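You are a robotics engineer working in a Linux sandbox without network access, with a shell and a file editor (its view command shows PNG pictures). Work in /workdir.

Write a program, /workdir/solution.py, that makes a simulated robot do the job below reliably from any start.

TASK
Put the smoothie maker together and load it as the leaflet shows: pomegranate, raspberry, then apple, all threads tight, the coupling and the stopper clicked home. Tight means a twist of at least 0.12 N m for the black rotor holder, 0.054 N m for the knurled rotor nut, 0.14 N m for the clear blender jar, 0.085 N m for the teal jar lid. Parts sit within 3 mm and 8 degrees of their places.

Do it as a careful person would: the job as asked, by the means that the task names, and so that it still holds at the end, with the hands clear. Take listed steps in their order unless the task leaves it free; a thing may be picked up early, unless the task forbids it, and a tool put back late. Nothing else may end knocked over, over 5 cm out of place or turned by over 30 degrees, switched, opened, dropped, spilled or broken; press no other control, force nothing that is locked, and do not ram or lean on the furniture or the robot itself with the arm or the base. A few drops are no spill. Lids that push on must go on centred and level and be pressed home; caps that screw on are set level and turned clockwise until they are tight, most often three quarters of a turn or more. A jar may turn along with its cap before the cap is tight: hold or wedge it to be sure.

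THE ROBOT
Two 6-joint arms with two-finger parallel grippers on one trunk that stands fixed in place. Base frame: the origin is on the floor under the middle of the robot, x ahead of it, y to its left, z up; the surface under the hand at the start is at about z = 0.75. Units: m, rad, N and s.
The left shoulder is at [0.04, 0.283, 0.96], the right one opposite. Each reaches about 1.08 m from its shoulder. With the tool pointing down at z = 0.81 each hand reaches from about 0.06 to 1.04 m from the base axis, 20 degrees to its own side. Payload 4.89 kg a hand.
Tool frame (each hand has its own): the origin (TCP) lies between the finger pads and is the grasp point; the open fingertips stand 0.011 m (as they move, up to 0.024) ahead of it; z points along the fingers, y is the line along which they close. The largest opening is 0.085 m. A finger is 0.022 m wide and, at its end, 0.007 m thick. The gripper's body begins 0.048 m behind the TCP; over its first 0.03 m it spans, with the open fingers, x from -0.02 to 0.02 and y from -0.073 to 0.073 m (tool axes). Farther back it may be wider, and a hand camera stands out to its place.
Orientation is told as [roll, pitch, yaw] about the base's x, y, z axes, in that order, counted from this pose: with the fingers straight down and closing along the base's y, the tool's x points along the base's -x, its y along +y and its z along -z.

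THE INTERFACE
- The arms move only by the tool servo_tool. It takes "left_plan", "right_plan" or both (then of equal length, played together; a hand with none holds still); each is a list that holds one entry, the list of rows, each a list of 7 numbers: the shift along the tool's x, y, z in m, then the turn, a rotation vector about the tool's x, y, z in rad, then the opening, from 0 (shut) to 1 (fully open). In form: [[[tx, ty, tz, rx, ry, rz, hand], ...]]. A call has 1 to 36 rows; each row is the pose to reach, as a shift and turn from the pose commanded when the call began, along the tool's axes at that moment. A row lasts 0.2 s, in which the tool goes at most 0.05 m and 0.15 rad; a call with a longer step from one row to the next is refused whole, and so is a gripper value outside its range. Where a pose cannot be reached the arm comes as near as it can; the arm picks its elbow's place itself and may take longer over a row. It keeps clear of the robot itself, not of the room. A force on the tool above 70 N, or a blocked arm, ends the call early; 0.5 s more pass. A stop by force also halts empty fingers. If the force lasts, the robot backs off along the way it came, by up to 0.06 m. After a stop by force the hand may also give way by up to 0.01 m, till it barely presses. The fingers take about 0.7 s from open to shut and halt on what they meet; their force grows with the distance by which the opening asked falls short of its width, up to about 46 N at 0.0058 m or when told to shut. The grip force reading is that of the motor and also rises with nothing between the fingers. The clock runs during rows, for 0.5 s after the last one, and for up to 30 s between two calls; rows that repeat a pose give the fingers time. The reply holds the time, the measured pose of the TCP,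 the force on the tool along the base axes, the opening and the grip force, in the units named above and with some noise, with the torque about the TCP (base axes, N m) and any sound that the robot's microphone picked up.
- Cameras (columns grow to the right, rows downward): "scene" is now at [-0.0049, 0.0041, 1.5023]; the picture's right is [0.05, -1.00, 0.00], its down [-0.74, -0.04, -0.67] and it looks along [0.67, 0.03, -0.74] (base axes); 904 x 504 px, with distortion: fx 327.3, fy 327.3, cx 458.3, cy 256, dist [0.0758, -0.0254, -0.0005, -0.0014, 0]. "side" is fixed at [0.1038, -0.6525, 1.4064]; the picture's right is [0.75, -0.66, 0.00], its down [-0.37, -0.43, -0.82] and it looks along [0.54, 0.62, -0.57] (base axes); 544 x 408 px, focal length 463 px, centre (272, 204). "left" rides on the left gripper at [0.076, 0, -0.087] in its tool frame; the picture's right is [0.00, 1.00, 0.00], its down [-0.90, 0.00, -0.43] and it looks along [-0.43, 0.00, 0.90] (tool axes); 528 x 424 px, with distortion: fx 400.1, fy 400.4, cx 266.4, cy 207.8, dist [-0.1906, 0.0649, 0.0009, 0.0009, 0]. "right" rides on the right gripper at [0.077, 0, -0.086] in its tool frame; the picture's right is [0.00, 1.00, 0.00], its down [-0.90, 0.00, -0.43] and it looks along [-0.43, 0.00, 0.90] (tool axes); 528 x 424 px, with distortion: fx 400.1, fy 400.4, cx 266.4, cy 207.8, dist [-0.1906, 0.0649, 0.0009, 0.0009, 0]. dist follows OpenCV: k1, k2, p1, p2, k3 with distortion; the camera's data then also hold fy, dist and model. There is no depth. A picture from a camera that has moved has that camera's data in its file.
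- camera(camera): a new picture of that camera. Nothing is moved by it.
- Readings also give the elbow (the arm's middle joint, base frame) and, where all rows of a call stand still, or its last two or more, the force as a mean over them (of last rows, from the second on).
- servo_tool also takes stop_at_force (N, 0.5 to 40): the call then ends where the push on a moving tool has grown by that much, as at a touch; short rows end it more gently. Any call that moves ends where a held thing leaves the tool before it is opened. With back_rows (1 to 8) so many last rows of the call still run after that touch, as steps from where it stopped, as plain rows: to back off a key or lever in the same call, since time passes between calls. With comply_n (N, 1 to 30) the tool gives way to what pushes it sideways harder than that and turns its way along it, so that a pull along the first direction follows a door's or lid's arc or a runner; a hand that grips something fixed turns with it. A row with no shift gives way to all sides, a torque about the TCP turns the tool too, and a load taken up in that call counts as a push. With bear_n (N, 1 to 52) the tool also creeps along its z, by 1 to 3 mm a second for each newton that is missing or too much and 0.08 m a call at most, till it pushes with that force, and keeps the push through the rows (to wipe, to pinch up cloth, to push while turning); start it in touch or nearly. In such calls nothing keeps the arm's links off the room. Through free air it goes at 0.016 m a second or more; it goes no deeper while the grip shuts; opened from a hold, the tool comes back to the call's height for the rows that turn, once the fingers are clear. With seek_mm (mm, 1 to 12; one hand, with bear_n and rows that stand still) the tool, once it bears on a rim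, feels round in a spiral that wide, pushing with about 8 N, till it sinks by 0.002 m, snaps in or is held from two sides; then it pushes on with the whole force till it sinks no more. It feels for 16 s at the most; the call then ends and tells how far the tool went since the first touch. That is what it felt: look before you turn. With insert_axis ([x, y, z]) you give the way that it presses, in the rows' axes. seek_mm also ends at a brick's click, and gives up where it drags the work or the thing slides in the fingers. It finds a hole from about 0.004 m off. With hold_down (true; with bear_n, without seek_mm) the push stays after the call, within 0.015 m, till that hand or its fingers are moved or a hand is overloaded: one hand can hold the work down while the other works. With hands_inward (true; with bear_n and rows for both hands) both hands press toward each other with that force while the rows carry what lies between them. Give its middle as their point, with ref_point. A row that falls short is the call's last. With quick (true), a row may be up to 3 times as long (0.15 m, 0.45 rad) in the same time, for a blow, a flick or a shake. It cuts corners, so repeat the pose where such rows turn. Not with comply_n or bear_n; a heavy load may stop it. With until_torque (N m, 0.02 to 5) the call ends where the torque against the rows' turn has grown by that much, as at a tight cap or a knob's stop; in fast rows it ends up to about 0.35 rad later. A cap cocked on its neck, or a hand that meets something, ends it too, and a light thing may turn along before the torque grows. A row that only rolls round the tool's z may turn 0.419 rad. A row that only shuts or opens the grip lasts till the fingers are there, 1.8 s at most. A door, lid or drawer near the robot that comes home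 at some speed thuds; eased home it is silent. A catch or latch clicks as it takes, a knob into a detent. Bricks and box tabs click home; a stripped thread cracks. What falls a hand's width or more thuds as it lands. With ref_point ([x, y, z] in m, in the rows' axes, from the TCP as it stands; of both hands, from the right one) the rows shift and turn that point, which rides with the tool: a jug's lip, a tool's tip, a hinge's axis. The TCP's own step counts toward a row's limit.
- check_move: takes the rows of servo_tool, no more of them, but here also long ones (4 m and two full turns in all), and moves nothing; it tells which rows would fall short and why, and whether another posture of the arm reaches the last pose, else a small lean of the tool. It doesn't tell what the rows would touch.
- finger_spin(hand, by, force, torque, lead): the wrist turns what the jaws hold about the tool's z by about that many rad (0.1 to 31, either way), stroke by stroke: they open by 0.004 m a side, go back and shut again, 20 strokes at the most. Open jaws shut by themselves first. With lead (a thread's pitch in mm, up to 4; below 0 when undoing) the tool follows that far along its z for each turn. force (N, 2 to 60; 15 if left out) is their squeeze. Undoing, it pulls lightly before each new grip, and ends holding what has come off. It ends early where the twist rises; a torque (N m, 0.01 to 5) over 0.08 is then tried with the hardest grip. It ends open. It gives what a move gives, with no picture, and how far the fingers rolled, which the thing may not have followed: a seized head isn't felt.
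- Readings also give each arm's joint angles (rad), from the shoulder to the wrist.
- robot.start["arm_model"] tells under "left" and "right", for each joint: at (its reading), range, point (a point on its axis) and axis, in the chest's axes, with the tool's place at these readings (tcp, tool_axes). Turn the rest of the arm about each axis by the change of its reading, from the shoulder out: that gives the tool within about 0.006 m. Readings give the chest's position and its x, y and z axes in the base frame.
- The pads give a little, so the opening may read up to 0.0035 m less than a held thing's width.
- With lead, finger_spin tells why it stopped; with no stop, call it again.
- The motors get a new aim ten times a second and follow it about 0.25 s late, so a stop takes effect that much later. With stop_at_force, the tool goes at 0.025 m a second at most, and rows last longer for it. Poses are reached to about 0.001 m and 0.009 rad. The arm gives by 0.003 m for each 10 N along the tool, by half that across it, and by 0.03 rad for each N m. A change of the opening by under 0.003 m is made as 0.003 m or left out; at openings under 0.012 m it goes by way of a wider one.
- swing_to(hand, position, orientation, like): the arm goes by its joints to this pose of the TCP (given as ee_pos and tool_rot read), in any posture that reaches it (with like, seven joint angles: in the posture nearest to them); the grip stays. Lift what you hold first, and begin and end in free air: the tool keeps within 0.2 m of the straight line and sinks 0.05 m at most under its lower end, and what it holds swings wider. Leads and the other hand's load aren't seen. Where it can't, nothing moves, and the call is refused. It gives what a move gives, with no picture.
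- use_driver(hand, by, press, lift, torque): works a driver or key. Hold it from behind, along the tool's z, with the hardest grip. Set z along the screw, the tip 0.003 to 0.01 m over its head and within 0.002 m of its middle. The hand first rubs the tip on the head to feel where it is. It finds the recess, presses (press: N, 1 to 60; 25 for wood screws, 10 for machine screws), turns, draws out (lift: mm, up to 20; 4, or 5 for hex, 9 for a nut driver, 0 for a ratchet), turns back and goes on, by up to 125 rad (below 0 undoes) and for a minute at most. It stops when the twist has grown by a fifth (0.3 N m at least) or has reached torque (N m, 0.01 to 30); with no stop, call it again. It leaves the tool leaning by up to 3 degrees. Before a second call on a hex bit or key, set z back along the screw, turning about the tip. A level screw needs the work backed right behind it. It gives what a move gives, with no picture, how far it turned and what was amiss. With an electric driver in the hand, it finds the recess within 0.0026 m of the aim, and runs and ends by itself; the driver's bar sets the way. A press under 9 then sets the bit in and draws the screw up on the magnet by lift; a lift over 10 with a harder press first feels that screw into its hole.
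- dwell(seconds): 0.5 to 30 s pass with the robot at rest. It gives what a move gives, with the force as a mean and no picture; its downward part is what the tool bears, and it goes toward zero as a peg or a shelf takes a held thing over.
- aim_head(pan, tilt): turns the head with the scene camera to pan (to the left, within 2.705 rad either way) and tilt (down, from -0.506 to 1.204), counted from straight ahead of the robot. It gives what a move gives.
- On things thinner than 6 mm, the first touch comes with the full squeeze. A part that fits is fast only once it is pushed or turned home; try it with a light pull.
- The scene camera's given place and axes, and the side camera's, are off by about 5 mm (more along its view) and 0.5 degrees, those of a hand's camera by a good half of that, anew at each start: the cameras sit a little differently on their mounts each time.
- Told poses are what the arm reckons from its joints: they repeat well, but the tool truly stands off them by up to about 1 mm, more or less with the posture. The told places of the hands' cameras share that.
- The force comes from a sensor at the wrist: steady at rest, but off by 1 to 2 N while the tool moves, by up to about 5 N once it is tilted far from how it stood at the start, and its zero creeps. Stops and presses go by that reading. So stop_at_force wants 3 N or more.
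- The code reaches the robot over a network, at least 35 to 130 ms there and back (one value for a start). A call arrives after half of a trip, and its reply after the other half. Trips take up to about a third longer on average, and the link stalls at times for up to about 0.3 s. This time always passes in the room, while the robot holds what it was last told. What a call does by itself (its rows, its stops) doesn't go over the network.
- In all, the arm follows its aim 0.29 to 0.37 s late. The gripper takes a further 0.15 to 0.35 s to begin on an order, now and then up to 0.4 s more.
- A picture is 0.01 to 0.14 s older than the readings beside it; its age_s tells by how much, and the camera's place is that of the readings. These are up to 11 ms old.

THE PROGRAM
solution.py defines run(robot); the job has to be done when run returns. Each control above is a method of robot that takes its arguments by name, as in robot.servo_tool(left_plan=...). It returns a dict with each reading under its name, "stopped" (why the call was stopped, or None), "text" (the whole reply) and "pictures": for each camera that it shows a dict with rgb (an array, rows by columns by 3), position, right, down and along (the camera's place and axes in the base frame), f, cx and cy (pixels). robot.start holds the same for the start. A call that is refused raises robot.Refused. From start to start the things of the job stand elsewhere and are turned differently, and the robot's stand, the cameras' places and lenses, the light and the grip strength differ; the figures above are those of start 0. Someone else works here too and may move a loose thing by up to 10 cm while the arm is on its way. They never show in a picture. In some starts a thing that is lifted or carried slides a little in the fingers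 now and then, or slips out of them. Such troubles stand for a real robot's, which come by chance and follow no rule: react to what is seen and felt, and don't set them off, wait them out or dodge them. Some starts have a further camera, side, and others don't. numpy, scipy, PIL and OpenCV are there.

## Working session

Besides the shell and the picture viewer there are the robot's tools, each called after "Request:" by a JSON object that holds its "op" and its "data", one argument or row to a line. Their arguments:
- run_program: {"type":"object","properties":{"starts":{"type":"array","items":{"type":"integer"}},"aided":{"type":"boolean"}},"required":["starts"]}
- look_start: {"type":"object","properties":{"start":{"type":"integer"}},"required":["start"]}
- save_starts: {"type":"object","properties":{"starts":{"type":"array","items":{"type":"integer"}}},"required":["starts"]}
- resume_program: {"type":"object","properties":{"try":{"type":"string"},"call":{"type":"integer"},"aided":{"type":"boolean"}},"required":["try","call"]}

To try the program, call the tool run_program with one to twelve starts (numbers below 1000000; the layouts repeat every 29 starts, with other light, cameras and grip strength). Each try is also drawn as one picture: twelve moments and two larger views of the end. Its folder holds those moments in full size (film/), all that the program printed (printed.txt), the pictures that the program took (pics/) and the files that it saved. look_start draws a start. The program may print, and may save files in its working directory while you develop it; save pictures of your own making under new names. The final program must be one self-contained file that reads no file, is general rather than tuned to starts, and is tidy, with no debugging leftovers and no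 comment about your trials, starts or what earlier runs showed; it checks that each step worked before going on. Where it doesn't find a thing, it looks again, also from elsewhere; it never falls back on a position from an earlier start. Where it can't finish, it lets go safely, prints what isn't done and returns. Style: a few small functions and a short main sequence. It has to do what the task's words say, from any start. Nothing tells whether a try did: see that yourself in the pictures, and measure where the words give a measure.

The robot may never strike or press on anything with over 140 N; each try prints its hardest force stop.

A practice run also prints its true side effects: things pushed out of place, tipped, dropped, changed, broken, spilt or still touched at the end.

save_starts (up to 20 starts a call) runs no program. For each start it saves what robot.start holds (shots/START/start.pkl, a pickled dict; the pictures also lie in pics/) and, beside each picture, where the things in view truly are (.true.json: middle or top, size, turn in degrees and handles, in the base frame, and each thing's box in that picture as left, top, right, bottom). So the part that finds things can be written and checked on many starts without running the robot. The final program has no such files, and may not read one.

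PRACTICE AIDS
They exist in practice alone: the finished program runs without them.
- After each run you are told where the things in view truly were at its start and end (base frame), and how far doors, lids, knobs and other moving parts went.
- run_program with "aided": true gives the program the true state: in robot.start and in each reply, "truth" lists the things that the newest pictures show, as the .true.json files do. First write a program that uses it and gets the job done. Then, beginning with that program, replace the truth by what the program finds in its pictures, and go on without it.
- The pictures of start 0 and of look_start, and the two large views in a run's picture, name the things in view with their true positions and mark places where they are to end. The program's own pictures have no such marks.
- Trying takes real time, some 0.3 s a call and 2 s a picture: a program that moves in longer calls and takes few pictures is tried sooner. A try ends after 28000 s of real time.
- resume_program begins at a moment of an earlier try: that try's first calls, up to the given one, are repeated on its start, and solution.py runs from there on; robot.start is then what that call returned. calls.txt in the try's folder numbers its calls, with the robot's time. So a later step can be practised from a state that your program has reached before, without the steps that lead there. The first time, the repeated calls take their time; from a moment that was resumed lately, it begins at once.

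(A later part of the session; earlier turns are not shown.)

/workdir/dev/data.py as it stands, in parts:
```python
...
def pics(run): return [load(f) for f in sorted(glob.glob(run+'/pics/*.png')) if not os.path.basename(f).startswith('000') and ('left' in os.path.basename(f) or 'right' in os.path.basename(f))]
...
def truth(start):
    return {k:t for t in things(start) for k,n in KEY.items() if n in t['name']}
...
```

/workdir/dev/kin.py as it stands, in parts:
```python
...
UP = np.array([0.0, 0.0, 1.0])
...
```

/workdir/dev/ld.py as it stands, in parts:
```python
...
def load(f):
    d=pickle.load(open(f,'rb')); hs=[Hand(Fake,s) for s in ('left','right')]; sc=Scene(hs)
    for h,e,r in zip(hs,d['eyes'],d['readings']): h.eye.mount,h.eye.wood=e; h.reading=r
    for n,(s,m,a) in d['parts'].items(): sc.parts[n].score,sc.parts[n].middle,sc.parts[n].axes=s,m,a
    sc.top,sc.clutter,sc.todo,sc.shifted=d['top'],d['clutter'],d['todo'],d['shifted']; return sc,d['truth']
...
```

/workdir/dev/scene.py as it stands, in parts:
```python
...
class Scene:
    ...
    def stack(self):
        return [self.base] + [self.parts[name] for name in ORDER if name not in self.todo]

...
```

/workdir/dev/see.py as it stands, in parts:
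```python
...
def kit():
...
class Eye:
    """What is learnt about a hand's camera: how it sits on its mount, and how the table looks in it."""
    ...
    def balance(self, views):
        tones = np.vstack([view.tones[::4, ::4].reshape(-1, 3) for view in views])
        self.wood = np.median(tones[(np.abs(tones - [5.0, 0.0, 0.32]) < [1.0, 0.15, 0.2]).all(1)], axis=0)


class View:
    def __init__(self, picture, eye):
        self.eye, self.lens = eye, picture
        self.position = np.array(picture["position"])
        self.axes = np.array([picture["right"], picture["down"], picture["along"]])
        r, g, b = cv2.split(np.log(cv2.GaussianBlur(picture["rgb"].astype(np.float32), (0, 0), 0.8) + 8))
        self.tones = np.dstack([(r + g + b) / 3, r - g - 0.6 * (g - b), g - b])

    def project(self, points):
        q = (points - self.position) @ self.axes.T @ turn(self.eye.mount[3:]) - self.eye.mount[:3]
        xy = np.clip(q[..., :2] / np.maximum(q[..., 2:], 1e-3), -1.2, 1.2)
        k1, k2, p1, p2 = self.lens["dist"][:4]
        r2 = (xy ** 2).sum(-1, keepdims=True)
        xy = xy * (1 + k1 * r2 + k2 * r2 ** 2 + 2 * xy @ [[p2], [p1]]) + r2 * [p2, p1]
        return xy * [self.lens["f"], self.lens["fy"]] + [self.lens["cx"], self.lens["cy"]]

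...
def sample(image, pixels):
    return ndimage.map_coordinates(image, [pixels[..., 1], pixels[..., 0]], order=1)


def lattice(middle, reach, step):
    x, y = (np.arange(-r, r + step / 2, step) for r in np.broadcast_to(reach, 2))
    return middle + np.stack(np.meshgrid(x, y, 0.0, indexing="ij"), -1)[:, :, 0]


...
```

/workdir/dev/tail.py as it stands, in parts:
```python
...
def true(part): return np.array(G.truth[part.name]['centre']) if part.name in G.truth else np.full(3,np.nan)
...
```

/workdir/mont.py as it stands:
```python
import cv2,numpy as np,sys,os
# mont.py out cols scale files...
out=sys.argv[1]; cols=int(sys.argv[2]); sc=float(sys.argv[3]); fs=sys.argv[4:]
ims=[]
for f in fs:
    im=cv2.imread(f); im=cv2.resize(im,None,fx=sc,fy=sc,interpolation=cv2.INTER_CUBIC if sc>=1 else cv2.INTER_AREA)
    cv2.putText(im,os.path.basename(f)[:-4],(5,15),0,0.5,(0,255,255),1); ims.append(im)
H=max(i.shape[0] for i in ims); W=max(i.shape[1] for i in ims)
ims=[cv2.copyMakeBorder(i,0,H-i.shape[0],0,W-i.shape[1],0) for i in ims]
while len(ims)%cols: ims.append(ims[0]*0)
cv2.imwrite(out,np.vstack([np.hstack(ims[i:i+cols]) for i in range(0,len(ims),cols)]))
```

```bash
cd /workdir; cat dev/scene.py dev/job.py dev/tail.py
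```

```text
from plan import *
#---
class Scene:
    """What is known of the table: the parts, which of them are still to be fitted, and everything else on it."""

    def __init__(self, hands):
        self.hands, self.parts, self.todo = hands, kit(), list(ORDER)
        self.base, self.plate = self.parts["base"], self.parts["plate"]
        self.top, self.clutter, self.shifted = None, None, set()

    def loose(self):
        return [self.parts[name] for name in self.todo]

    def stack(self):
        return [self.base] + [self.parts[name] for name in ORDER if name not in self.todo]

    def seat(self, part):
        return np.append(self.base.middle[:2], TABLE + FITS[part.name].home + part.height / 2)

    def heights(self, *without):
        return stamp(self.clutter, [part for part in self.parts.values() if part not in without and part.middle is not None])

    def room(self, *without):
        return Room(self.heights(*without))

    def fitters(self):
        """The hands that can stand upright over the whole smoothie maker."""
        return [hand for hand in self.hands if apart(hand.shoulder, self.base.middle) < REACH + 0.01]

    def over_edge(self, part):
        """How far the part's middle lies outside the plate's edge."""
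        return (np.abs((part.middle - self.plate.middle) @ self.plate.axes) - self.plate.corners().max(0))[:2].max()

    def settle(self):
        """Puts the fitted parts on the base's axis, and the loose ones on what lies under them."""
        for part in self.stack()[1:]:
            part.middle = self.seat(part)
        for part in self.loose():
            if part.middle is not None and (self.over_edge(part) < 0 or part.foot() < TABLE + 0.012):
                part.middle = part.middle + UP * (TABLE + self.plate.height * (self.over_edge(part) < 0) - part.foot())

    def learn(self, views):
        """Finds everything in a set of pictures of the whole table."""
        plain = [self.parts[name] for name in ("coupling", "lid", "raspberry", "pomegranate", "holder", "stopper") if name in self.todo]
        if self.clutter is None:
            for hand in self.hands:
                hand.eye.balance([view for view in views if view.eye is hand.eye])
            for part in plain:
                part.score, part.middle, part.axes = search(part, views, False)
            self.sightings = [(copy.copy(part), views) for part in plain]
            calibrate([hand.eye for hand in self.hands], self.sightings)
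        taken = []
        for name in ("base", "coupling", "lid", "raspberry", "pomegranate", "apple", "ring", "holder", "stopper", "jar", "nut", "rotor"):
            if name == "base" or name in self.todo:
                part = self.parts[name]
                found = [search(part, views, lying, taken) for lying in (False, True)[:1 + (name == "jar")]]
                part.score, part.middle, part.axes = max(found, key=lambda option: option[0])
                taken.append(part)
        self.plate.score, self.plate.middle, self.plate.axes = search(self.plate, views, False)
        if self.clutter is None:
            ring, rotor, board = (self.parts[name] for name in ("ring", "rotor", "board"))
            along = (rotor.middle - ring.middle) * [1, 1, 0]
            board.middle, board.axes = np.append((ring.middle + along / 2)[:2], TABLE + 0.0035), swing(np.eye(3)[0], unit(along))
            ring.middle[2], rotor.middle[2] = (TABLE + part.floors[0] + part.height / 2 for part in (ring, rotor))
        self.settle()
        self.top, self.clutter = chart(views, self.parts.values())

    def locate(self, part, view):
        """Finds the part again in a picture of the place where it was."""
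        found = refine(part, [view], part.middle, part.axes, [part.middle[2]])
        others = [other for other in [self.base, *self.loose()] if other.middle is not None and apart(other.middle, part.middle) > 0.005]
        farther = search(part, [view], part.lies(), others, part.middle)
        note("locate", part.name, "was %.2f" % part.score, "near %.2f" % found[0], "far %.2f" % farther[0], err(part, found[1]), "moved", mm(found[1] - part.middle), mm(farther[1] - part.middle))  #dev
        if farther[0] > found[0] + 0.1:
            found = farther
        if found[0] < 0.5 * part.score:
            raise Trouble(f"the {part.name} is not where it was")
        _, part.middle, part.axes = found
        if part in self.stack():
            self.base.middle = np.append(part.middle[:2], self.base.middle[2])
        self.settle()

    def fitting(self, part):
        """A way to take the part from straight above when its turn has come, or None if it has to be moved first."""
        if part.lies() or racked(part) or abs(self.over_edge(part)) < part.radius + 0.002:
            return None
        earlier = self.loose()[:self.todo.index(part.name)]
        heights = stamp(self.heights(part, *earlier), [other.moved(self.seat(other), np.eye(3)) for other in earlier])
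        return next((plan for plan in options(part, self.fitters(), Room(heights), [0.0]) if plan.margin > 1), None)

    def spots(self, part):
        """Free places for the part, the best first."""
        space = ndimage.distance_transform_edt(self.top & (self.heights(part) == 0)) * CELL
        spots = lattice(np.array([0.6, 0.0, TABLE]), (0.22, 0.4), 0.02).reshape(-1, 3)
        spots = spots[np.min([apart(spots, hand.shoulder) for hand in self.fitters() or self.hands], 0) < 0.82]
        spots = spots[(beneath(space, spots) > part.radius + 0.015) & (apart(spots, self.base.middle) > 0.15)]
        return spots[np.argsort(0.03 * apart(spots, part.middle) - beneath(space, spots).clip(0, part.radius + 0.045))]

    def errand(self, part):
        """A way to take the part to a free place from which it can go on, or None."""
        room, spots = self.room(part), self.spots(part)[:90:3]
        plans = options(part, self.hands, room, TILTS)
        for plan in sorted(plans, key=lambda plan: (plan.margin < 2, not rights(part, plan)))[:12]:
            for p, R, after in placings(part, plan, room, spots):
                if not after.lies() or any(rights(after, then) and then.margin > 2 for then in options(after, self.hands, room, TILTS)):
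                    return plan._replace(put=(p, R))

    def next_errand(self, parts):
        """The part to move so that these can be fitted: one of them, or else one that stands in their way."""
        stuck = sorted((part for part in parts if not self.fitting(part)), key=lambda part: part.name == "jar")
        near = [part for part in self.loose() if part not in stuck and part.name not in self.shifted
                and any(apart(part.middle, other.middle) < 0.13 for other in stuck)]
        for least, candidates in ((2, stuck + near), (1, stuck)):
            for part in candidates:
                plan = self.errand(part)
                if plan and plan.margin >= least:
                    return part
        if stuck:
            raise Trouble(f"no way to take the {stuck[0].name}")
from scene import *
#---
STROKE = (2.6, -2.3)
# The opening of the fingers, the height over the table at which their tips must come to rest, and the push.
PROBES = {"coupling": (0.0, 0.08, 45), "holder": (0.02, 0.104, 5), "ring": (0.0515, 0.0955, 8), "nut": (0.0, 0.127, 5),
          "jar": (0.05, 0.2175, 5), "lid": (0.03, 0.232, 5), "stopper": (0.0, 0.243, 35)}
STILL = [np.zeros(6)] * 4


def survey(scene):
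    """Looks over the whole table from above, each hand on its side."""
    views = []
    for hand in scene.hands:
        hand.go(*hand.raised(*hand.pose(), hand.rest[0][2]))
        hand.go(*hand.rest)
    for hand in scene.hands:
        hand.grip(0.085)
        for x, y in [(0.46, 0.31), *((x, 0.1) for x in (0.46, 0.62, 0.78, 0.92)), *((x, 0.31) for x in (0.92, 0.78, 0.62))]:
            roll, target = hand.roll(*hand.pose()), np.array([x + 0.06 * (x > 0.9), y * hand.sign, TABLE])
            poses = [pose for pose in gazes(np.array([x, y * hand.sign, 1.2]), target) if hand.reaches(*pose)]
            hand.go(*min(poses, key=lambda pose: abs(pose[1][0, 1]) + 0.1 * abs(hand.roll(*pose) - roll)))
            views.append(hand.snap())
        hand.go(*hand.rest)
    scene.learn(views)
    note("survey", *[f"{p.name[:4]} {p.score:.2f} {err(p, p.middle)}" for p in scene.parts.values()])  #dev


def tune(scene):
    """Has each hand look at a near part from three sides, which tells how its camera sits."""
    for hand in scene.hands:
        part = min((scene.parts[name] for name in ("coupling", "lid", "stopper", "holder")),
                   key=lambda part: abs(apart(part.middle, hand.shoulder) - 0.6))
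        room, views = use(scene, hand), []
        for roll in (2.1, 0.0, -2.1):
            views.append(hand.look(room, part.middle, 0.2, roll))
        scene.sightings.append((copy.copy(part), views))
    calibrate([hand.eye for hand in scene.hands], scene.sightings)
    note("mounts", *[(hand.eye.mount * 1000).round(1) for hand in scene.hands])  #dev


def use(scene, hand):
    """Sends the other hands to rest, and gives the room in which this one moves."""
    room = scene.room()
    for other in scene.hands:
        if other is not hand and apart(other.pose()[0], other.rest[0]) > 0.02:
            other.travel(room, *other.rest)
    return room


def close_in(scene, part, choose):
    """Brings a hand over the part, and again if it has been moved meanwhile. Gives the plan to take it."""
    plan = choose(part)
    for again in range(4):
        before = part.middle
        scene.locate(part, plan.hand.look(use(scene, plan.hand), before, 0.24, plan.hand.roll(plan.p, plan.R)))
        plan = choose(part)
        room = use(scene, plan.hand)
        plan.hand.grip(plan.width + SLACK)
        plan.hand.travel(room, *way_in(plan.p, plan.R)[-1])
        score, middle, _ = fit(part, [plan.hand.snap()], part.middle, [part.axes], [part.middle[2]])
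        note("hover", part.name, plan.hand.side, "m", plan.margin, "tilt", np.hypot(*plan.R[:2, 2]).round(2), "score %.2f" % score, mm(middle - part.middle), err(part, middle))  #dev
        if score > 0.35 * part.score and apart(middle, part.middle) < 0.006 or again and apart(before, part.middle) < 0.003:
            return plan
    raise Trouble(f"the {part.name} can't be made out")


def grips(hand, part):
    return max(FITS[part.name].width - 0.005, 0.002) < hand.read("gripper_width") < FITS[part.name].width + 0.003


def take(scene, part, choose, lift=0.02):
    plan = close_in(scene, part, choose)
    hand = plan.hand
    hand.go(*way_in(plan.p, plan.R)[-1])
    hand.touch(plan.p + plan.R[:, 2] * 0.003 * racked(part), 4 if racked(part) else 6)
    if np.linalg.norm(hand.pose()[0] - plan.p) > 0.0045:
        raise Trouble(f"the fingers met something beside the {part.name}")
    hand.grip(0)
    note("gripped", part.name, hand.read("gripper_width"), mm(hand.pose()[0] - plan.p))  #dev
    hand.offset, hand.axes = plan.R.T @ (part.middle - plan.p + UP * (plan.p - hand.pose()[0])[2]), plan.R.T @ part.axes
    if grips(hand, part):
        hand.load, part.middle = part, None
        hand.go(hand.pose()[0] + UP * lift, step=0.008)
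    if not grips(hand, part):
        raise Trouble(f"the {part.name} is not in the grip")
    return plan


def let_go(hand, middle):
    """Opens the fingers and draws the hand back from the part, which stays at middle."""
    part, (p, R) = hand.load, hand.pose()
    hand.grip(hand.read("gripper_width") + 0.011)
    hand.load, part.middle, part.axes = None, middle, R @ hand.axes
    part.axes = swing(part.axes[:, 2], unit(part.axes[:, 2] * [1, 1, 0]) if part.lies() else UP) @ part.axes
    hand.go(p - R[:, 2] * HOVER, step=0.02)


def put_down(scene, hand, p, R):
    hand.travel(scene.room(), p + UP * 0.02, R)
    hand.touch(p - UP * 0.012)
    middle = hand.pose()[0] + R @ hand.offset
    note("put", hand.load.name, mm(hand.pose()[0] - p))  #dev
    let_go(hand, np.append(middle[:2], (p + R @ hand.offset)[2]))


def make_room(scene, parts):
    """Moves parts to free places until each of these can be taken from straight above."""
    for _ in range(20):
        part = scene.next_errand(parts)
        if part is None:
            return
        scene.shifted.add(part.name)
        plan = take(scene, part, scene.errand)
        put_down(scene, plan.hand, *plan.put)
    raise Trouble("the parts can't be laid out")


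def draw_nearer(scene):
    """Draws the base a little toward the robot if no hand could stand upright over the whole machine."""
    base = scene.base
    hand = min(scene.hands, key=lambda hand: apart(hand.shoulder, base.middle))
    short = apart(hand.shoulder, base.middle) - REACH
    if short > 0 and scene.todo == ORDER:
        goal = base.middle + unit((hand.shoulder - base.middle) * [1, 1, 0]) * min(short + 0.008, 0.035)
        plan = take(scene, base, lambda part: options(part, [hand], scene.room(part), [0.0])[0], 0.005)
        p, R = hand.holding(goal, plan.R @ hand.axes)
        hand.touch(p + UP * 0.005, 8)
        hand.touch(hand.pose()[0] - UP * 0.006)
        let_go(hand, np.append(hand.pose()[0][:2], goal[2]))


def aim(scene, hand, part):
    """Looks past the held part at its place, and gives the pose that holds it there with its foot on the table's level."""
    mark, room, R = scene.parts[FITS[part.name].mark], scene.room(), hand.attitude([hand.posture(scene.base.middle, DOWN)[0][0], 0, 0, STROKE[0]])
    hang = hand.offset[2] + part.height / 2
    height = max(mark.middle[2] + mark.height / 2 + 0.11, TABLE + FITS[part.name].rim + hang + 0.025)
    hand.travel(room, np.append(mark.middle[:2] - R[:2, 0] * (EYE[0] - max(mark.radius, 0.027)), height), R)
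    view = hand.snap()
    scene.locate(mark, view)
    p, R0 = hand.pose()
    score, middle, _ = fit(part, [view], p + R0 @ hand.offset, [R0 @ hand.axes], [(p + R0 @ hand.offset)[2]])
    note("held", part.name, "score %.2f" % score, mm(R0.T @ (middle - p) - hand.offset), "true", mm(R0.T @ (true(part) - p) - hand.offset), "tilt", tilt(part), "w", hand.read("gripper_width"))  #dev
    if score > 0.35 * part.score and apart(middle, p + R0 @ hand.offset) < 0.005:
        hand.offset[0] = (R0.T @ (middle - p))[0]
    return hand.holding(np.append(scene.base.middle[:2], TABLE + part.height / 2), R @ hand.axes)


def set_on(scene, hand, part):
    """Lowers the part into its place, feeling for the way in where it meets a rim."""
    _, _, _, home, rim, _ = FITS[part.name]
    p, R = aim(scene, hand, part)
    hand.travel(scene.room(), p + UP * (rim + 0.02), R)
    hand.go(p + UP * (rim + 0.018), R)
    free = hand.read("ft_force")[2], hand.read("wrist_torque")[2]
    felt = hand.touch(p + UP * (rim - 0.011 if home < rim - 0.02 else home - 0.003))
    note("set", part.name, felt, "foot %.4f" % (hand.pose()[0] - p)[2], mm(hand.pose()[0] - p)[:2], hand.read("ft_force"))  #dev
    if felt and (hand.pose()[0] - p)[2] > rim - 0.0025 and part.name != "ring":
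        hand.rows(STILL, bear_n=25 if part.name == "coupling" else 8, seek_mm=5)
        note("seek", "foot %.4f" % (hand.pose()[0] - p)[2], mm(hand.pose()[0] - p)[:2], extra(hand))  #dev
    if (hand.pose()[0] - p)[2] > rim + 0.001 - 0.003 * (rim - home > 0.015) + 0.003 * (part.name == "ring"):
        raise Trouble(f"the {part.name} doesn't go in")
    return free


def twist(hand, angle, step, **options):
    """Turns the held part clockwise about its own axis while pressing on it; tells whether the torque ended that."""
    for count in np.diff(np.append(np.arange(0, round(angle / step), 36), round(angle / step))):
        rows = [[0, 0, 0, 0, 0, step * (k + 1)] for k in range(count)]
        stopped = hand.rows(rows, bear_n=6, ref_point=[float(x) for x in hand.offset], **options)
        if stopped and "torque grew" not in stopped:
            raise Trouble(f"the {hand.load.name} can't be turned: {stopped}")
        if stopped:
            return True
    return False


def screw(hand, part, free):
    """Screws the part on, stroke by stroke, and tightens it in small steps."""
    goal = FITS[part.name].twist
    for stroke in range(12):
        if twist(hand, hand.roll(*hand.pose()) - STROKE[1], 0.07, until_torque=0.3 * goal):
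            for _ in range(20):
                note("  tighten", hand.read("wrist_torque")[2] - free[1], hand.roll(*hand.pose()).round(3), hand.pose()[0][2], hand.read("ft_force"))  #dev
                if hand.read("wrist_torque")[2] - free[1] > goal:
                    return
                if hand.roll(*hand.pose()) < STROKE[1] - 0.5:
                    break
                twist(hand, 0.025, 0.025)
        p, R = hand.pose()
        note("stroke", part.name, p, hand.roll(p, R).round(2), hand.read("ft_force"), hand.read("wrist_torque"))  #dev
        if stroke == 0:
            hand.rows([[0, 0, -0.0035, 0, 0, 0]] * 4)
            note("pull", hand.read("ft_force")[2] - free[0], mm(hand.pose()[0] - p))  #dev
            if hand.read("ft_force")[2] > free[0] - 2:
                raise Trouble(f"the thread of the {part.name} doesn't take")
            hand.rows([[0, 0, 0.002, 0, 0, 0]])
        back, middle = STROKE[0] - hand.roll(p, R), p + R @ (hand.offset * [1, 1, 0])
        hand.grip(FITS[part.name].width + 0.011)
        hand.rows([[0, 0, 0, 0, 0, -back * k / 14] for k in range(1, 15)])
        hand.go(middle, turn(UP * back) @ swing(R[:, 2], -UP) @ R)
        hand.offset[:2] = 0
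        hand.grip(0)
    raise Trouble(f"the {part.name} doesn't get tight")


def probe(hand, part):
    """Presses on the part with the fingertips, and checks by their height that it is home."""
    opening, top, push = PROBES[part.name]
    hand.grip(opening)
    p = np.append(part.middle[:2], TABLE + top + fingertips(opening))
    hand.go(p + UP * 0.022)
    hand.touch(p - UP * 0.004)
    first = hand.pose()[0][2] - p[2]  #dev
    hand.rows(STILL * 3, bear_n=push)
    proud = hand.pose()[0][2] - p[2]
    note("probe", part.name, "%.4f %.4f" % (first, proud), hand.read("ft_force"), extra(hand))  #dev
    hand.go(p + UP * 0.025, step=0.02)
    if abs(proud) > 0.0022:
        raise Trouble(f"the {part.name} is not home")


def check(scene, hand, part):
    """Sees from above that the part lies in its place."""
    view = hand.look(scene.room(), part.middle, 0.2 + TABLE + FITS[part.name].rim - part.middle[2], hand.roll(*hand.pose()))
    score, middle, _ = fit(part, [view], part.middle, part.rests(False)[0], [part.middle[2]])
    note("check", part.name, "%.2f" % score, mm(middle - part.middle), err(part, part.middle), tilt(part))  #dev
    if score < 0.15 or apart(middle, part.middle) > 0.006:
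        raise Trouble(f"the {part.name} is not seen in its place")


def mount(scene, part):
    make_room(scene, [part])
    hand = take(scene, part, scene.fitting).hand
    free = set_on(scene, hand, part)
    if FITS[part.name].twist:
        screw(hand, part, free)
    p, R = hand.pose()
    scene.base.middle[:2] = (p + R @ hand.offset)[:2]
    let_go(hand, scene.seat(part))
    if part.name in PROBES:
        probe(hand, part)
    else:
        check(scene, hand, part)
    scene.todo.remove(part.name)
    done(hand, part)  #dev


def withdraw(scene, hand):
    """After a trouble: puts down what the hand still holds, and takes the hand up and out of the way."""
    part, (p, R) = hand.load, hand.pose()
    if part and grips(hand, part):
        hand.line(p + UP * 0.03, step=0.008, stop_at_force=8)
        p, R = hand.pose()
        held = part.moved(p + R @ hand.offset, R @ hand.axes)
        plan = Plan(hand, p, R, FITS[part.name].width, 0)
        for p, R, _ in placings(held, plan, scene.room(), scene.spots(held)):
            return put_down(scene, hand, p, R)
        raise Trouble(f"no place to put the {part.name} down")
    hand.load = None
    if not hand.opening:
        hand.grip(hand.read("gripper_width") + 0.011)
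    hand.line(p - R[:, 2] * HOVER * (p[2] < 1.05), step=0.02)


def run(robot):
    robot = Log(robot)  #dev
    scene = Scene([Hand(robot, side) for side in ("left", "right")])
    for attempt in range(3):
        try:
            for hand in scene.hands:
                withdraw(scene, hand) if attempt else None
            survey(scene)
            if not attempt:
                tune(scene)
            draw_nearer(scene)
            make_room(scene, scene.loose())
            while scene.todo:
                mount(scene, scene.loose()[0])
            use(scene, None)
            break
        except (Trouble, robot.Refused) as trouble:
            print("Trouble:", trouble)
            dump(scene, trouble)  #dev
    print("Not done: " + ", ".join(scene.todo) if scene.todo else "The smoothie maker is put together and loaded.")


# ---- development only ----
KEY={'base':'motor base','ring':'sealing ring','rotor':'steel rotor','pomegranate':'pomegranate puck','raspberry':'raspberry puck','apple':'apple puck','coupling':'coupling','holder':'holder','nut':'rotor nut','jar':'blender jar','lid':'jar lid','stopper':'stopper','plate':'white plate','board':'drying board'}
class G: truth={}; notes=None; n=0; t=0; pic=0
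def note(*a):
    G.notes.write(f'[{G.n} t{G.t:.0f} p{G.pic}] '+' '.join(str(x.round(4).tolist()).replace(' ','') if isinstance(x,np.ndarray) else ('%.3f'%x if isinstance(x,float) else str(x)) for x in a)+'\n')
def mm(v): return (np.asarray(v)*1000).round(1)
def true(part): return np.array(G.truth[part.name]['centre']) if part.name in G.truth else np.full(3,np.nan)
def tilt(part): return G.truth.get(part.name,{}).get('tilt')
def err(part,middle): return 'e'+str(mm(middle-true(part)).tolist()).replace(' ','') if part.name in G.truth else ''
def said(rep): return [l[:170] for l in rep['text'].split('\n') if not l.startswith(('left','right','chest','head','t:'))] or ''
def extra(hand): return said(hand.reading)
def done(hand,part): note('DONE',part.name)
class Log:
    def __init__(s,r): s._r=r; s.start=r.start; s.Refused=r.Refused; s.f=open('log.txt','w',buffering=1); G.notes=open('notes.txt','w',buffering=1); G.truth={}; G.n=0; G.pic=0
    def __getattr__(s,name):
        fn=getattr(s._r,name)
        def call(**kw):
            rep=fn(**kw); G.n+=1; G.pic+=name=='camera'
            for t in rep.get('truth') or []:
                for k,n in KEY.items():
                    if n in t['name']: G.truth[k]=t
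            hs=[h for h in ('left','right') if h+'_plan' in kw or kw.get('hand')==h]
            o=' '.join(f'{k}={v}' for k,v in kw.items() if not k.endswith('_plan') and k!='ref_point')
            ln=f'{G.n} {name[:6]} {o} '
            if 't' in rep:
                G.t=rep['t']; ln+=f"t{rep['t']} "
                for h in hs:
                    if h+'_plan' in kw: ln+=f"n{len(kw[h+'_plan'][0])} g{kw[h+'_plan'][0][-1][6]*85:.0f} "
                    ln+=f"{h[0].upper()} {rep[h+'_ee_pos']} {rep[h+'_tool_rot']} F{rep[h+'_ft_force']} T{rep[h+'_wrist_torque']} w{rep[h+'_gripper_width']} ".replace(', ',',')
                ln+=str(said(rep))
                if 'heard' in rep['text'] or (rep['stopped'] and 'asked' not in rep['stopped']): note('>>',said(rep))
            s.f.write(ln+'\n'); return rep
        return call
def dump(scene,trouble):
    import pickle,traceback
    note('TROUBLE',trouble,[f.name for f in traceback.extract_tb(trouble.__traceback__)][1:])
    pickle.dump(dict(parts={n:(p.score,p.middle,p.axes) for n,p in scene.parts.items()},top=scene.top,clutter=scene.clutter,todo=scene.todo,shifted=scene.shifted,truth=G.truth,eyes=[(h.eye.mount,h.eye.wood) for h in scene.hands],readings=[{k:v for k,v in h.reading.items() if k!='pictures'} for h in scene.hands]),open(f'scene{G.n}.pkl','wb'))
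```

```bash
cd /workdir; cat pic.py nn.sh dev/data.py dev/ld.py; ls runs | tail -8; ./nn.sh 043 0 '' 'tighten' 220 | tail -32
```

```text
import sys,glob,os,subprocess
# pic.py cols scale run:p,p,p ...
fs=[]
for a in sys.argv[3:]:
    r,ps=a.split(':'); d=glob.glob(f'runs/{r.split("_")[0]}_start{r.split("_")[1]}')[0]
    L=[f for f in sorted(glob.glob(d+'/pics/*.png'),key=lambda f:int(os.path.basename(f).split('_')[0])) if not os.path.basename(f).startswith('000')]
    fs+=[L[int(p)-1] for p in ps.split(',')]
subprocess.run(['python3','mont.py','v/a.png',sys.argv[1],sys.argv[2]]+fs)
#!/bin/bash
# nn.sh run start pattern
grep -E "${3:-.}" runs/$1_start$2/notes.txt | grep -v -E "${4:-tighten}" | cut -c1-${5:-175}
import json,glob,cv2,numpy as np,pickle,os,re
KEY={'base':'motor base','ring':'sealing ring','rotor':'steel rotor','pomegranate':'pomegranate puck','raspberry':'raspberry puck','apple':'apple puck','coupling':'coupling','holder':'holder','nut':'rotor nut','jar':'blender jar','lid':'jar lid','stopper':'stopper','plate':'white plate','board':'drying board'}
def load(f):
    d=json.load(open(f[:-4]+'.json')); d['rgb']=cv2.imread(f)[:,:,::-1].copy(); d['side']='left' if 'left' in os.path.basename(f) else 'right'; d['file']=f; return d
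def pics(run): return [load(f) for f in sorted(glob.glob(run+'/pics/*.png')) if not os.path.basename(f).startswith('000') and ('left' in os.path.basename(f) or 'right' in os.path.basename(f))]
def things(start):
    T={}
    for f in glob.glob(f'/workdir/shots/{start%29}/pics/*.true.json'):
        d=json.load(open(f)); d=d if isinstance(d,list) else d['things']
        for t in d: T[(t['name'],tuple(t['centre']))]=t
    return list(T.values())
def truth(start):
    return {k:t for t in things(start) for k,n in KEY.items() if n in t['name']}
def proj(d,P):
    q=(P-np.array(d['position']))@np.array([d['right'],d['down'],d['along']]).T
    x,y=q[:,0]/q[:,2],q[:,1]/q[:,2]; r=x*x+y*y; k=d['dist']; s=1+k[0]*r+k[1]*r*r
    return np.c_[d['cx']+d['f']*(x*s+2*k[2]*x*y+k[3]*(r+2*x*x)), d['cy']+d['fy']*(y*s+k[2]*(r+2*y*y)+2*k[3]*x*y)]
import sys,pickle,types,importlib.util
sys.path.insert(0,'/workdir/dev')
from job import *
import builtins,scene as _s,job as _j
class Fake:
    start={}
def load(f):
    d=pickle.load(open(f,'rb')); hs=[Hand(Fake,s) for s in ('left','right')]; sc=Scene(hs)
    for h,e,r in zip(hs,d['eyes'],d['readings']): h.eye.mount,h.eye.wood=e; h.reading=r
    for n,(s,m,a) in d['parts'].items(): sc.parts[n].score,sc.parts[n].middle,sc.parts[n].axes=s,m,a
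    sc.top,sc.clutter,sc.todo,sc.shifted=d['top'],d['clutter'],d['todo'],d['shifted']; return sc,d['truth']
def draw(sc,f='/workdir/v/b.png'):
    H=sc.heights(); im=cv2.applyColorMap(np.uint8(np.clip(H/0.12,0,1)**0.5*255),cv2.COLORMAP_JET); im[~sc.top]//=2
    cv2.imwrite(f,cv2.resize(im[130:520,130:670][::-1,::-1],None,fx=1.6,fy=1.6,interpolation=0))
040_start10
041_start0
041_start10
042_start0
042_start10
043_start0
043_start3
043_start7
[134 t312 p30] gripped coupling 0.0173 [0.7,-0.1,0.5]
[139 t319 p31] locate base was 0.75 near 0.85 far 0.85 e[-1.4,0.1,0.0] moved [-0.6,0.6,0.0] [-0.6,0.6,0.0]
[139 t319 p31] held coupling score 0.15 [0.0,0.0,0.0] true [-0.0,0.4,0.4] tilt 0 w 0.0173
[143 t325 p31] set coupling True foot 0.0734 [0.5,0.2] [1.4,0.0,-0.4]
[144 t334 p31] >> ['the right tool went since the first touch: [0.0015, 0.0007, -0.0066]', 'heard: snap', 'stopped in row 4 (right hand): it sank and bears again, or is held from two sides; the commanded pose is now the 
[144 t334 p31] seek foot 0.0665 [1.8,0.8] ['the right tool went since the first touch: [0.0015, 0.0007, -0.0066]', 'heard: snap', 'stopped in row 4 (right hand): it sank and bears again, or is held from two sides; the co
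[150 t345 p31] probe coupling 0.0004 -0.0001 [-8.0,-5.0,45.3] 
[151 t346 p31] DONE coupling
[156 t353 p32] locate holder was 0.48 near 0.76 far 0.76 e[-1.2,-0.1,0.5] moved [-1.5,-0.3,0.0] [-1.5,-0.3,0.0]
[160 t358 p33] hover holder right m 4 tilt 0.000 score 0.53 [1.2,-0.9,0.0] e[0.0,-1.0,0.5]
[163 t366 p33] gripped holder 0.0583 [-0.1,0.3,-0.0]
[168 t372 p34] locate coupling was 0.62 near 0.67 far 0.67 e[-1.4,-0.3,0.0] moved [-1.2,-0.6,0.0] [-1.2,-0.6,0.0]
[168 t372 p34] held holder score 0.31 [1.9,1.4,0.0] true [-0.2,0.4,0.2] tilt 1 w 0.0583
[172 t379 p34] set holder True foot 0.0734 [0.4,-0.0] [1.1,0.6,1.2]
[192 t418 p34] probe holder 0.0006 0.0006 [0.2,0.2,4.4] 
[193 t419 p34] DONE holder
[198 t430 p35] locate ring was 0.46 near 0.51 far 0.51 e[-1.6,-0.0,0.5] moved [0.9,-1.5,0.0] [0.9,-1.5,0.0]
[202 t436 p36] hover ring right m 4 tilt 0.000 score 0.47 [0.0,-0.6,0.0] e[-1.6,-0.6,0.5]
[205 t442 p36] gripped ring 0.006 [-0.3,0.3,0.0]
[210 t450 p37] locate holder was 0.48 near 0.56 far 0.57 e[-7.2,2.7,-0.5] moved [-7.2,0.6,0.0] [-6.6,0.6,0.0]
[210 t450 p37] held ring score 0.30 [0.3,1.2,-0.0] true [-0.2,0.8,-0.5] tilt 0 w 0.006
[214 t456 p37] set ring True foot 0.1039 [-0.1,0.3] [0.2,0.0,1.4]
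[220 t467 p37] probe ring 0.0092 0.0076 [-1.9,-0.3,8.7] 
[221 t468 p37] TROUBLE the ring is not home ['mount', 'probe']
[264 t540 p53] survey base 0.44 e[-114.2,-200.1,0.0] coup 0.62 e[-114.2,-200.1,0.0] hold 0.48 e[-114.2,-200.1,-0.5] ring 0.05 e[28.2,6.0,-79.5] roto 0.20 e[102.8,-394.7,0.0] nut 0.47 e[0.0,-1.0,0.0] jar 0.59 e[0.3,-0.2,-
[267 t577 p54] locate nut was 0.47 near 0.76 far 0.76 e[1.8,-0.4,0.0] moved [1.8,0.6,0.0] [1.8,0.6,0.0]
[271 t582 p55] hover nut left m 4 tilt 0.000 score 0.69 [0.9,-0.3,0.0] e[2.7,-0.7,0.0]
[274 t589 p55] gripped nut 0.0209 [0.1,-0.0,0.2]
[279 t597 p55] put nut [0.1,-0.6,0.2]
[281 t599 p55] TROUBLE no way to take the ring ['make_room', 'next_errand']
[323 t672 p71] survey base 0.44 e[-113.7,-200.1,0.0] coup 0.62 e[-113.7,-200.1,0.0] hold 0.48 e[-113.7,-200.1,-0.5] ring 0.05 e[70.1,-380.2,-95.5] roto 0.20 e[102.5,-393.9,0.0] nut 0.46 e[0.2,-0.4,0.0] jar 0.58 e[0.3,-0.
[323 t672 p71] TROUBLE no way to take the rotor ['make_room', 'next_errand']
```

```bash
cd /workdir; python3 - <<'E'
import json,glob
f=sorted(glob.glob('shots/0/*.true.json')+glob.glob('shots/0/pics/*.true.json'))
print(f)
d=json.load(open(f[0]))
for t in (d if isinstance(d,list) else d.get('things',d)):
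    print({k:v for k,v in t.items() if k not in('box',)})
E
```

```text
['shots/0/pics/000_left.true.json', 'shots/0/pics/000_right.true.json', 'shots/0/pics/000_scene.true.json', 'shots/0/pics/000_side.true.json']
{'name': 'white motor base', 'centre': [0.796, -0.031, 0.788], 'size': [0.11, 0.11, 0.076], 'yaw': -14.0, 'tilt': 0, 'foot_top_z': [0.75, 0.826]}
{'name': 'pink sealing ring', 'centre': [0.774, 0.115, 0.768], 'size': [0.059, 0.059, 0.005], 'yaw': -65.0, 'tilt': 0, 'foot_top_z': [0.766, 0.771]}
{'name': 'steel rotor', 'centre': [0.856, 0.154, 0.771], 'size': [0.04, 0.04, 0.01], 'yaw': -65.0, 'tilt': 0, 'foot_top_z': [0.766, 0.776]}
{'name': 'frozen pomegranate puck', 'centre': [0.573, -0.286, 0.763], 'size': [0.046, 0.046, 0.026], 'yaw': -83.0, 'tilt': 0, 'foot_top_z': [0.75, 0.776]}
{'name': 'frozen raspberry puck', 'centre': [0.577, -0.194, 0.763], 'size': [0.046, 0.046, 0.026], 'yaw': 115.0, 'tilt': 0, 'foot_top_z': [0.75, 0.776]}
{'name': 'frozen apple puck', 'centre': [0.758, -0.325, 0.763], 'size': [0.046, 0.046, 0.026], 'yaw': -37.0, 'tilt': 0, 'foot_top_z': [0.75, 0.776]}
{'name': 'orange drive coupling', 'centre': [0.603, 0.046, 0.757], 'size': [0.021, 0.021, 0.014], 'yaw': 169.0, 'tilt': 0, 'foot_top_z': [0.75, 0.764]}
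{'name': 'black rotor holder', 'centre': [0.567, -0.056, 0.777], 'size': [0.059, 0.059, 0.055], 'yaw': -66.0, 'tilt': 0, 'foot_top_z': [0.75, 0.805]}
{'name': 'knurled rotor nut', 'centre': [0.7, -0.033, 0.756], 'size': [0.021, 0.021, 0.012], 'yaw': 110.0, 'tilt': 0, 'foot_top_z': [0.75, 0.762]}
{'name': 'clear blender jar', 'centre': [0.545, 0.149, 0.779], 'size': [0.059, 0.059, 0.122], 'yaw': -173.0, 'tilt': 90, 'foot_top_z': [0.75, 0.809]}
{'name': 'teal jar lid', 'centre': [0.661, 0.112, 0.76], 'size': [0.059, 0.059, 0.021], 'yaw': 171.0, 'tilt': 0, 'foot_top_z': [0.75, 0.771]}
{'name': 'white stopper', 'centre': [0.65, 0.036, 0.759], 'size': [0.025, 0.025, 0.018], 'yaw': -17.0, 'tilt': 0, 'foot_top_z': [0.75, 0.768]}
{'name': 'long white plate', 'centre': [0.75, -0.23, 0.753], 'size': [0.085, 0.24, 0.007], 'yaw': -90.0, 'tilt': 0, 'foot_top_z': [0.75, 0.757]}
{'name': 'red bottle cap', 'centre': [0.63, -0.395, 0.758], 'size': [0.028, 0.028, 0.016], 'yaw': -90.0, 'tilt': 0, 'foot_top_z': [0.75, 0.766]}
{'name': 'pink bottle cap', 'centre': [0.695, -0.395, 0.758], 'size': [0.028, 0.028, 0.016], 'yaw': -90.0, 'tilt': 0, 'foot_top_z': [0.75, 0.766]}
{'name': 'pomegranate shot bottle', 'centre': [0.77, -0.395, 0.79], 'size': [0.036, 0.036, 0.08], 'yaw': -90.0, 'tilt': 0, 'foot_top_z': [0.75, 0.83]}
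```

```bash
cd /workdir; python3 pic.py 3 1 043_0:31,34,37 043_3:33,36,39; ./nn.sh 043 3 'held|locate (base|coup|hold)' | cut -c1-150
```

```text
[137 t331 p31] locate coupling was 0.67 near 0.85 far 0.85 e[-0.3,-0.9,0.0] moved [0.9,-0.9,0.0] [0.9,-0.9,0.0]
[149 t352 p33] locate base was 0.76 near 0.88 far 0.88 e[-0.2,0.0,0.0] moved [0.0,-1.2,0.0] [0.0,-1.2,0.0]
[149 t352 p33] held coupling score 0.27 [1.3,0.3,-0.0] true [0.8,-0.0,-0.0] tilt 0 w 0.0169
[154 t366 p33] >> ['the left tool went since the first touch: [-0.0009, 0.0002, -0.0059]', 'heard: snap', 'stopped in row 4 (left hand): it sank and b
[154 t366 p33] seek foot 0.0667 [-0.6,0.2] ['the left tool went since the first touch: [-0.0009, 0.0002, -0.0059]', 'heard: snap', 'stopped in row 4 (
[166 t386 p34] locate holder was 0.52 near 0.68 far 0.68 e[-1.2,-0.3,0.5] moved [0.3,-0.3,0.0] [0.3,-0.3,0.0]
[178 t405 p36] locate coupling was 0.67 near 0.82 far 0.82 e[-0.9,0.9,0.0] moved [-0.6,0.9,0.0] [-0.6,0.9,0.0]
[178 t405 p36] held holder score 0.45 [0.2,-3.7,0.0] true [-0.2,-0.5,-0.5] tilt 0 w 0.0587
[219 t473 p39] locate holder was 0.52 near 0.49 far 0.49 e[0.7,-1.0,-0.5] moved [1.5,-1.8,0.0] [1.5,-1.8,0.0]
[219 t473 p39] held ring score 0.40 [8.1,1.3,-0.0] true [6.1,-0.7,2.5] tilt 11 w 0.0043
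```

View /workdir/v/a.png

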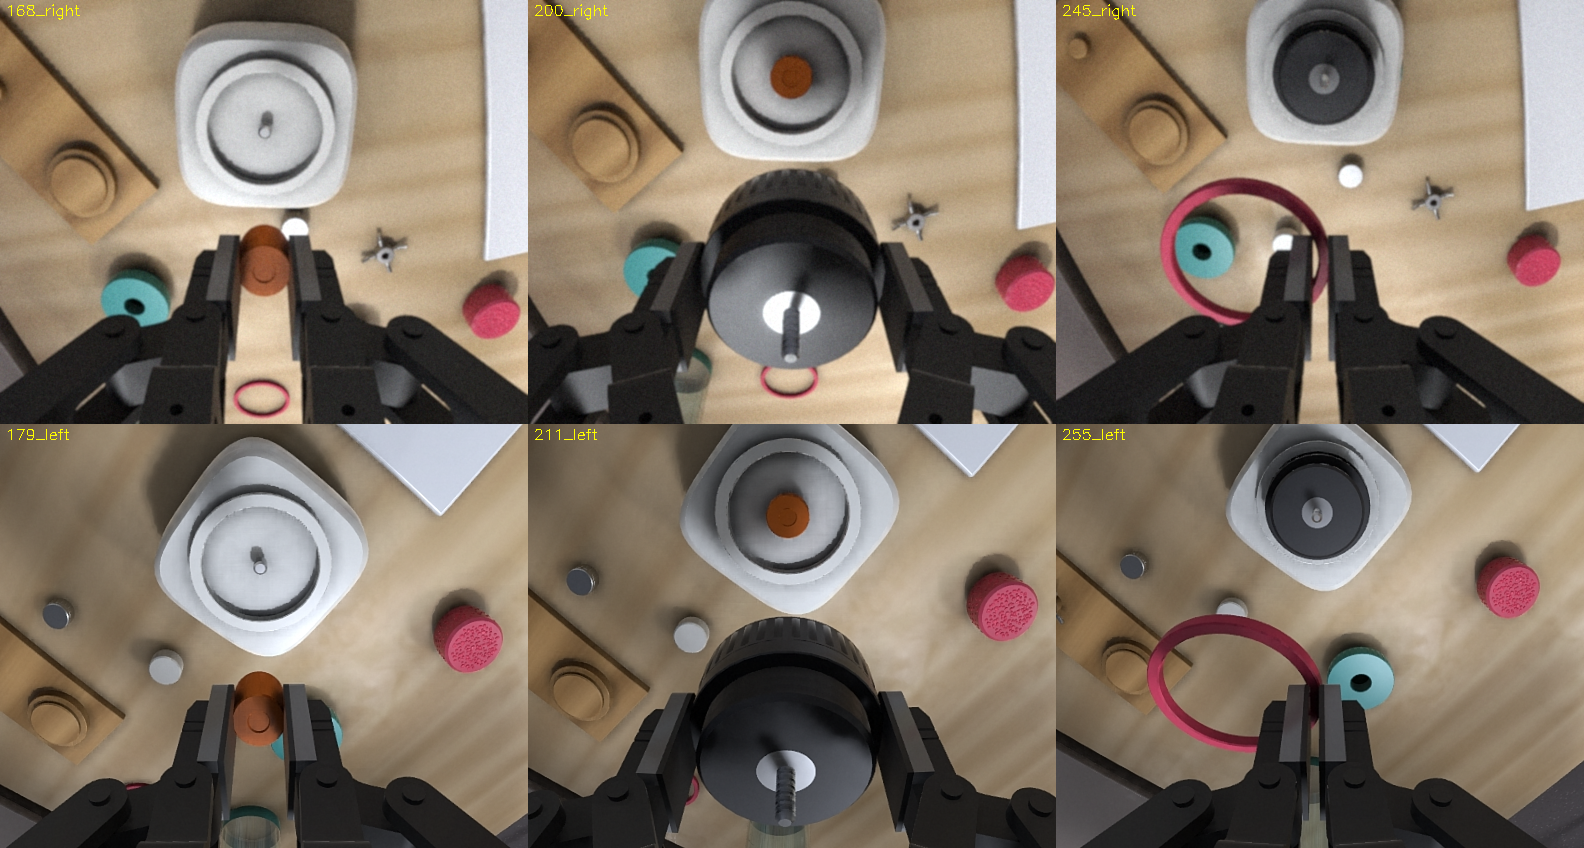

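```bash
cd /workdir; ./nn.sh 043 0 mounts; ./nn.sh 043 3 mounts; ls runs/043_start0 | head -20; cat > dev/t6.py <<'E'
import sys,re,ast; sys.path.insert(0,'/workdir/dev')
from see import *; import data
def views(run):
    P=data.pics(f'/workdir/runs/{run}'); P.sort(key=lambda d:int(d['file'].split('/')[-1].split('_')[0]))
    l=[l for l in open(f'/workdir/runs/{run}/notes.txt') if 'mounts' in l][0]
    m=[np.array(ast.literal_eval(x))/1000 for x in l.split('mounts ')[1].split()]
    eyes={}
    for s,k in zip(('left','right'),m):
        eyes[s]=Eye(); eyes[s].mount=k; eyes[s].balance([View(d,eyes[s]) for d in P[:16] if d['side']==s])
    return [None]+[View(d,eyes[d['side']]) for d in P]
A=np.arange(48)*np.pi/24; OUT=np.c_[np.cos(A),np.sin(A),0*A]
def step(v,c,r,d=0.0005):
    a,b=(np.stack([sample(v.tones[...,k],v.project(c[...,None,:]+OUT*(r+e))) for k in range(3)],-1) for e in (-d,d))
    return b-a
if __name__=='__main__':
  for run,ps in (('043_start0',(31,34,37)),('043_start3',(33,36,39))):
    V=views(run); b=np.array(data.truth(int(run.split('start')[1]))['base']['centre'])
    for p,z in zip(ps,(.826,.830,.854)):
        v=V[p]; sp=lattice(np.append(b[:2],z),.004,.0004)
        R=np.arange(.003,.038,.0005)
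        S=np.array([np.tanh(np.linalg.norm(step(v,sp,r),axis=-1)/.2).mean(-1) for r in R])
        m=S.reshape(len(R),-1).max(1)
        pk=[i for i in range(1,len(R)-1) if m[i]>=m[i-1] and m[i]>=m[i+1] and m[i]>.4]
        print(run,p,[(round(R[i]*1000,1),round(m[i],2),((sp.reshape(-1,3)[S[i].argmax()]-b)[:2]*1000).round(1).tolist()) for i in pk])
E
cd dev; python3 t6.py | sed 's/np.float64//g;s/np.float32//g'
```

```text
[61 t156 p22] mounts [-1.6,-0.7,-1.8,1.0,9.3,6.5] [0.2,3.1,-2.6,-6.9,2.7,2.3]
[61 t157 p22] mounts [2.3,-3.5,0.6,-0.9,2.2,7.4] [-2.1,-0.5,0.1,5.0,-1.8,-5.8]
calls.txt
film
film.png
log.txt
notes.txt
pics
printed.txt
scene221.pkl
scene281.pkl
scene323.pkl
solution.py
043_start0 31 [((29.5), (0.79), [-0.4, -0.4]), ((31.0), (0.64), [4.0, -4.0]), ((32.5), (0.69), [3.6, -2.0]), ((34.0), (0.66), [4.0, -3.6])]
043_start0 34 [((6.5), (0.67), [-2.8, 3.6]), ((7.5), (0.68), [-4.0, 1.6]), ((10.0), (0.98), [-0.8, -0.4]), ((20.0), (0.41), [-4.0, 4.0]), ((27.5), (0.79), [1.6, -1.2]), ((29.0), (0.95), [-0.4, -0.4]), ((31.5), (0.68), [3.6, -2.0]), ((35.0), (0.54), [-0.4, -0.4]), ((36.5), (0.44), [-1.6, -2.0])]
043_start0 37 [((6.0), (0.59), [-2.4, -2.4]), ((8.0), (0.95), [-2.0, 0.4]), ((26.5), (0.97), [-0.4, 0.4]), ((27.5), (0.97), [0.4, 0.0]), ((30.0), (0.6), [3.2, -2.0])]
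043_start3 33 [((27.5), (0.6), [2.4, -2.4]), ((30.0), (0.82), [-0.4, -0.8]), ((32.0), (0.65), [3.6, -4.0]), ((33.0), (0.67), [2.8, -3.6]), ((35.0), (0.67), [4.0, -4.0])]
043_start3 36 [((4.5), (0.62), [-1.2, 0.8]), ((8.5), (0.64), [1.2, -2.8]), ((10.5), (0.98), [-0.8, 0.4]), ((27.0), (0.77), [1.6, -2.0]), ((29.5), (0.95), [-0.8, 0.0]), ((32.0), (0.66), [3.2, -2.0]), ((35.5), (0.61), [-0.4, 0.0])]
043_start3 39 [((5.5), (0.7), [1.6, 2.0]), ((8.0), (0.99), [-1.2, 0.4]), ((25.0), (0.86), [-0.8, 0.4]), ((27.0), (0.97), [-0.4, -1.6]), ((30.5), (0.62), [3.2, -4.0]), ((33.5), (0.45), [4.0, 4.0]), ((35.5), (0.4), [-4.0, 3.6])]
```

```bash
cd /workdir/dev; cat > t7.py <<'E'
from t6 import *
RIMS={'base':[(.0295,.076),(.035,.076)],'coupling':[(.0102,.014),(.0102,0)],'holder':[(.008,.038),(.025,.038),(.0294,.025)],'ring':[(.0294,.005),(.0255,.005)],'rotor':[(.0065,.01),(.003,.01)],'nut':[(.0104,.012),(.0104,0)],'jar':[(.0294,.122),(.0255,.122)],
'pomegranate':[(.023,.026),(.023,0)],'raspberry':[(.023,.026),(.023,0)],'apple':[(.023,.026),(.023,0)],'lid':[(.0295,.021),(.0095,.021)],'stopper':[(.0125,.018),(.0125,.007)]}
K=kit()
def edges(v,name,sp,axes=np.eye(3)):
    t=0
    for r,z in RIMS[name]:
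        a,b=(cv2.remap(v.tones,np.float32(v.project(sp.reshape(-1,1,3)+(OUT*(r+e)+UP*(z-K[name].height/2))@axes.T)),None,cv2.INTER_LINEAR) for e in (-.0005,.0005))
        t=t+np.tanh(np.linalg.norm(b-a,axis=-1)/.25).mean(-1)
    return t/len(RIMS[name])
if __name__=='__main__':
  for run in ('043_start0','043_start3','043_start7'):
    V=views(run); seen=set()
    for l in open(f'/workdir/runs/{run}/notes.txt'):
        m=re.match(r'\[\d+ t\d+ p(\d+)\] locate (\w+) was (\S+) near (\S+) far \S+ e(\S+)',l)
        if 'TROUBLE' in l: break
        if m and m[2] not in seen:
            seen.add(m[2]); t=data.truth(int(run.split('start')[1]))[m[2]]
            if t['tilt']>10: continue
            c=np.array(t['centre']); c[2]=t['foot_top_z'][0]+K[m[2]].height/2; sp=lattice(c,.01,.0004); s=edges(V[int(m[1])],m[2],sp)
            far=np.linalg.norm(sp.reshape(-1,3)-sp.reshape(-1,3)[s.argmax()],axis=1)>.003
            print(run,m[1],m[2],'colour',m[5],'edge',((sp.reshape(-1,3)[s.argmax()]-c)*1000).round(1)[:2],s.max().round(2),s[far].max().round(2))
E
python3 t7.py
```

```text
043_start0 23 ring colour [1.1,0.2,0.5] edge [0.8 0.4] 0.96 0.76
043_start0 25 rotor colour [1.4,0.5,0.0] edge [0.4 0.4] 0.66 0.53
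043_start0 29 coupling colour [-1.7,-0.3,0.0] edge [-1.6 -0.4] 0.78 0.4
043_start0 31 base colour [-1.4,0.1,0.0] edge [ 5.2 -2.8] 0.59 0.58
043_start0 32 holder colour [-1.2,-0.1,0.5] edge [-1.2 -0. ] 0.71 0.44
043_start3 23 ring colour [-1.2,0.3,0.5] edge [-1.6  0.4] 0.97 0.77
043_start3 25 apple colour [0.5,1.7,0.0] edge [0.8 1.2] 0.45 0.33
043_start3 31 coupling colour [-0.3,-0.9,0.0] edge [-0.4 -0.8] 0.76 0.5
043_start3 33 base colour [-0.2,0.0,0.0] edge [ 4.8 -4.4] 0.61 0.56
043_start3 34 holder colour [-1.2,-0.3,0.5] edge [-1.6 -0. ] 0.82 0.43
043_start7 23 holder colour [0.4,1.4,0.5] edge [0.4 1.2] 0.79 0.4
043_start7 25 ring colour [0.5,0.7,0.5] edge [0.4 0.8] 0.98 0.72
043_start7 27 raspberry colour [0.2,-1.4,0.0] edge [ 0.8 -2. ] 0.64 0.52
```

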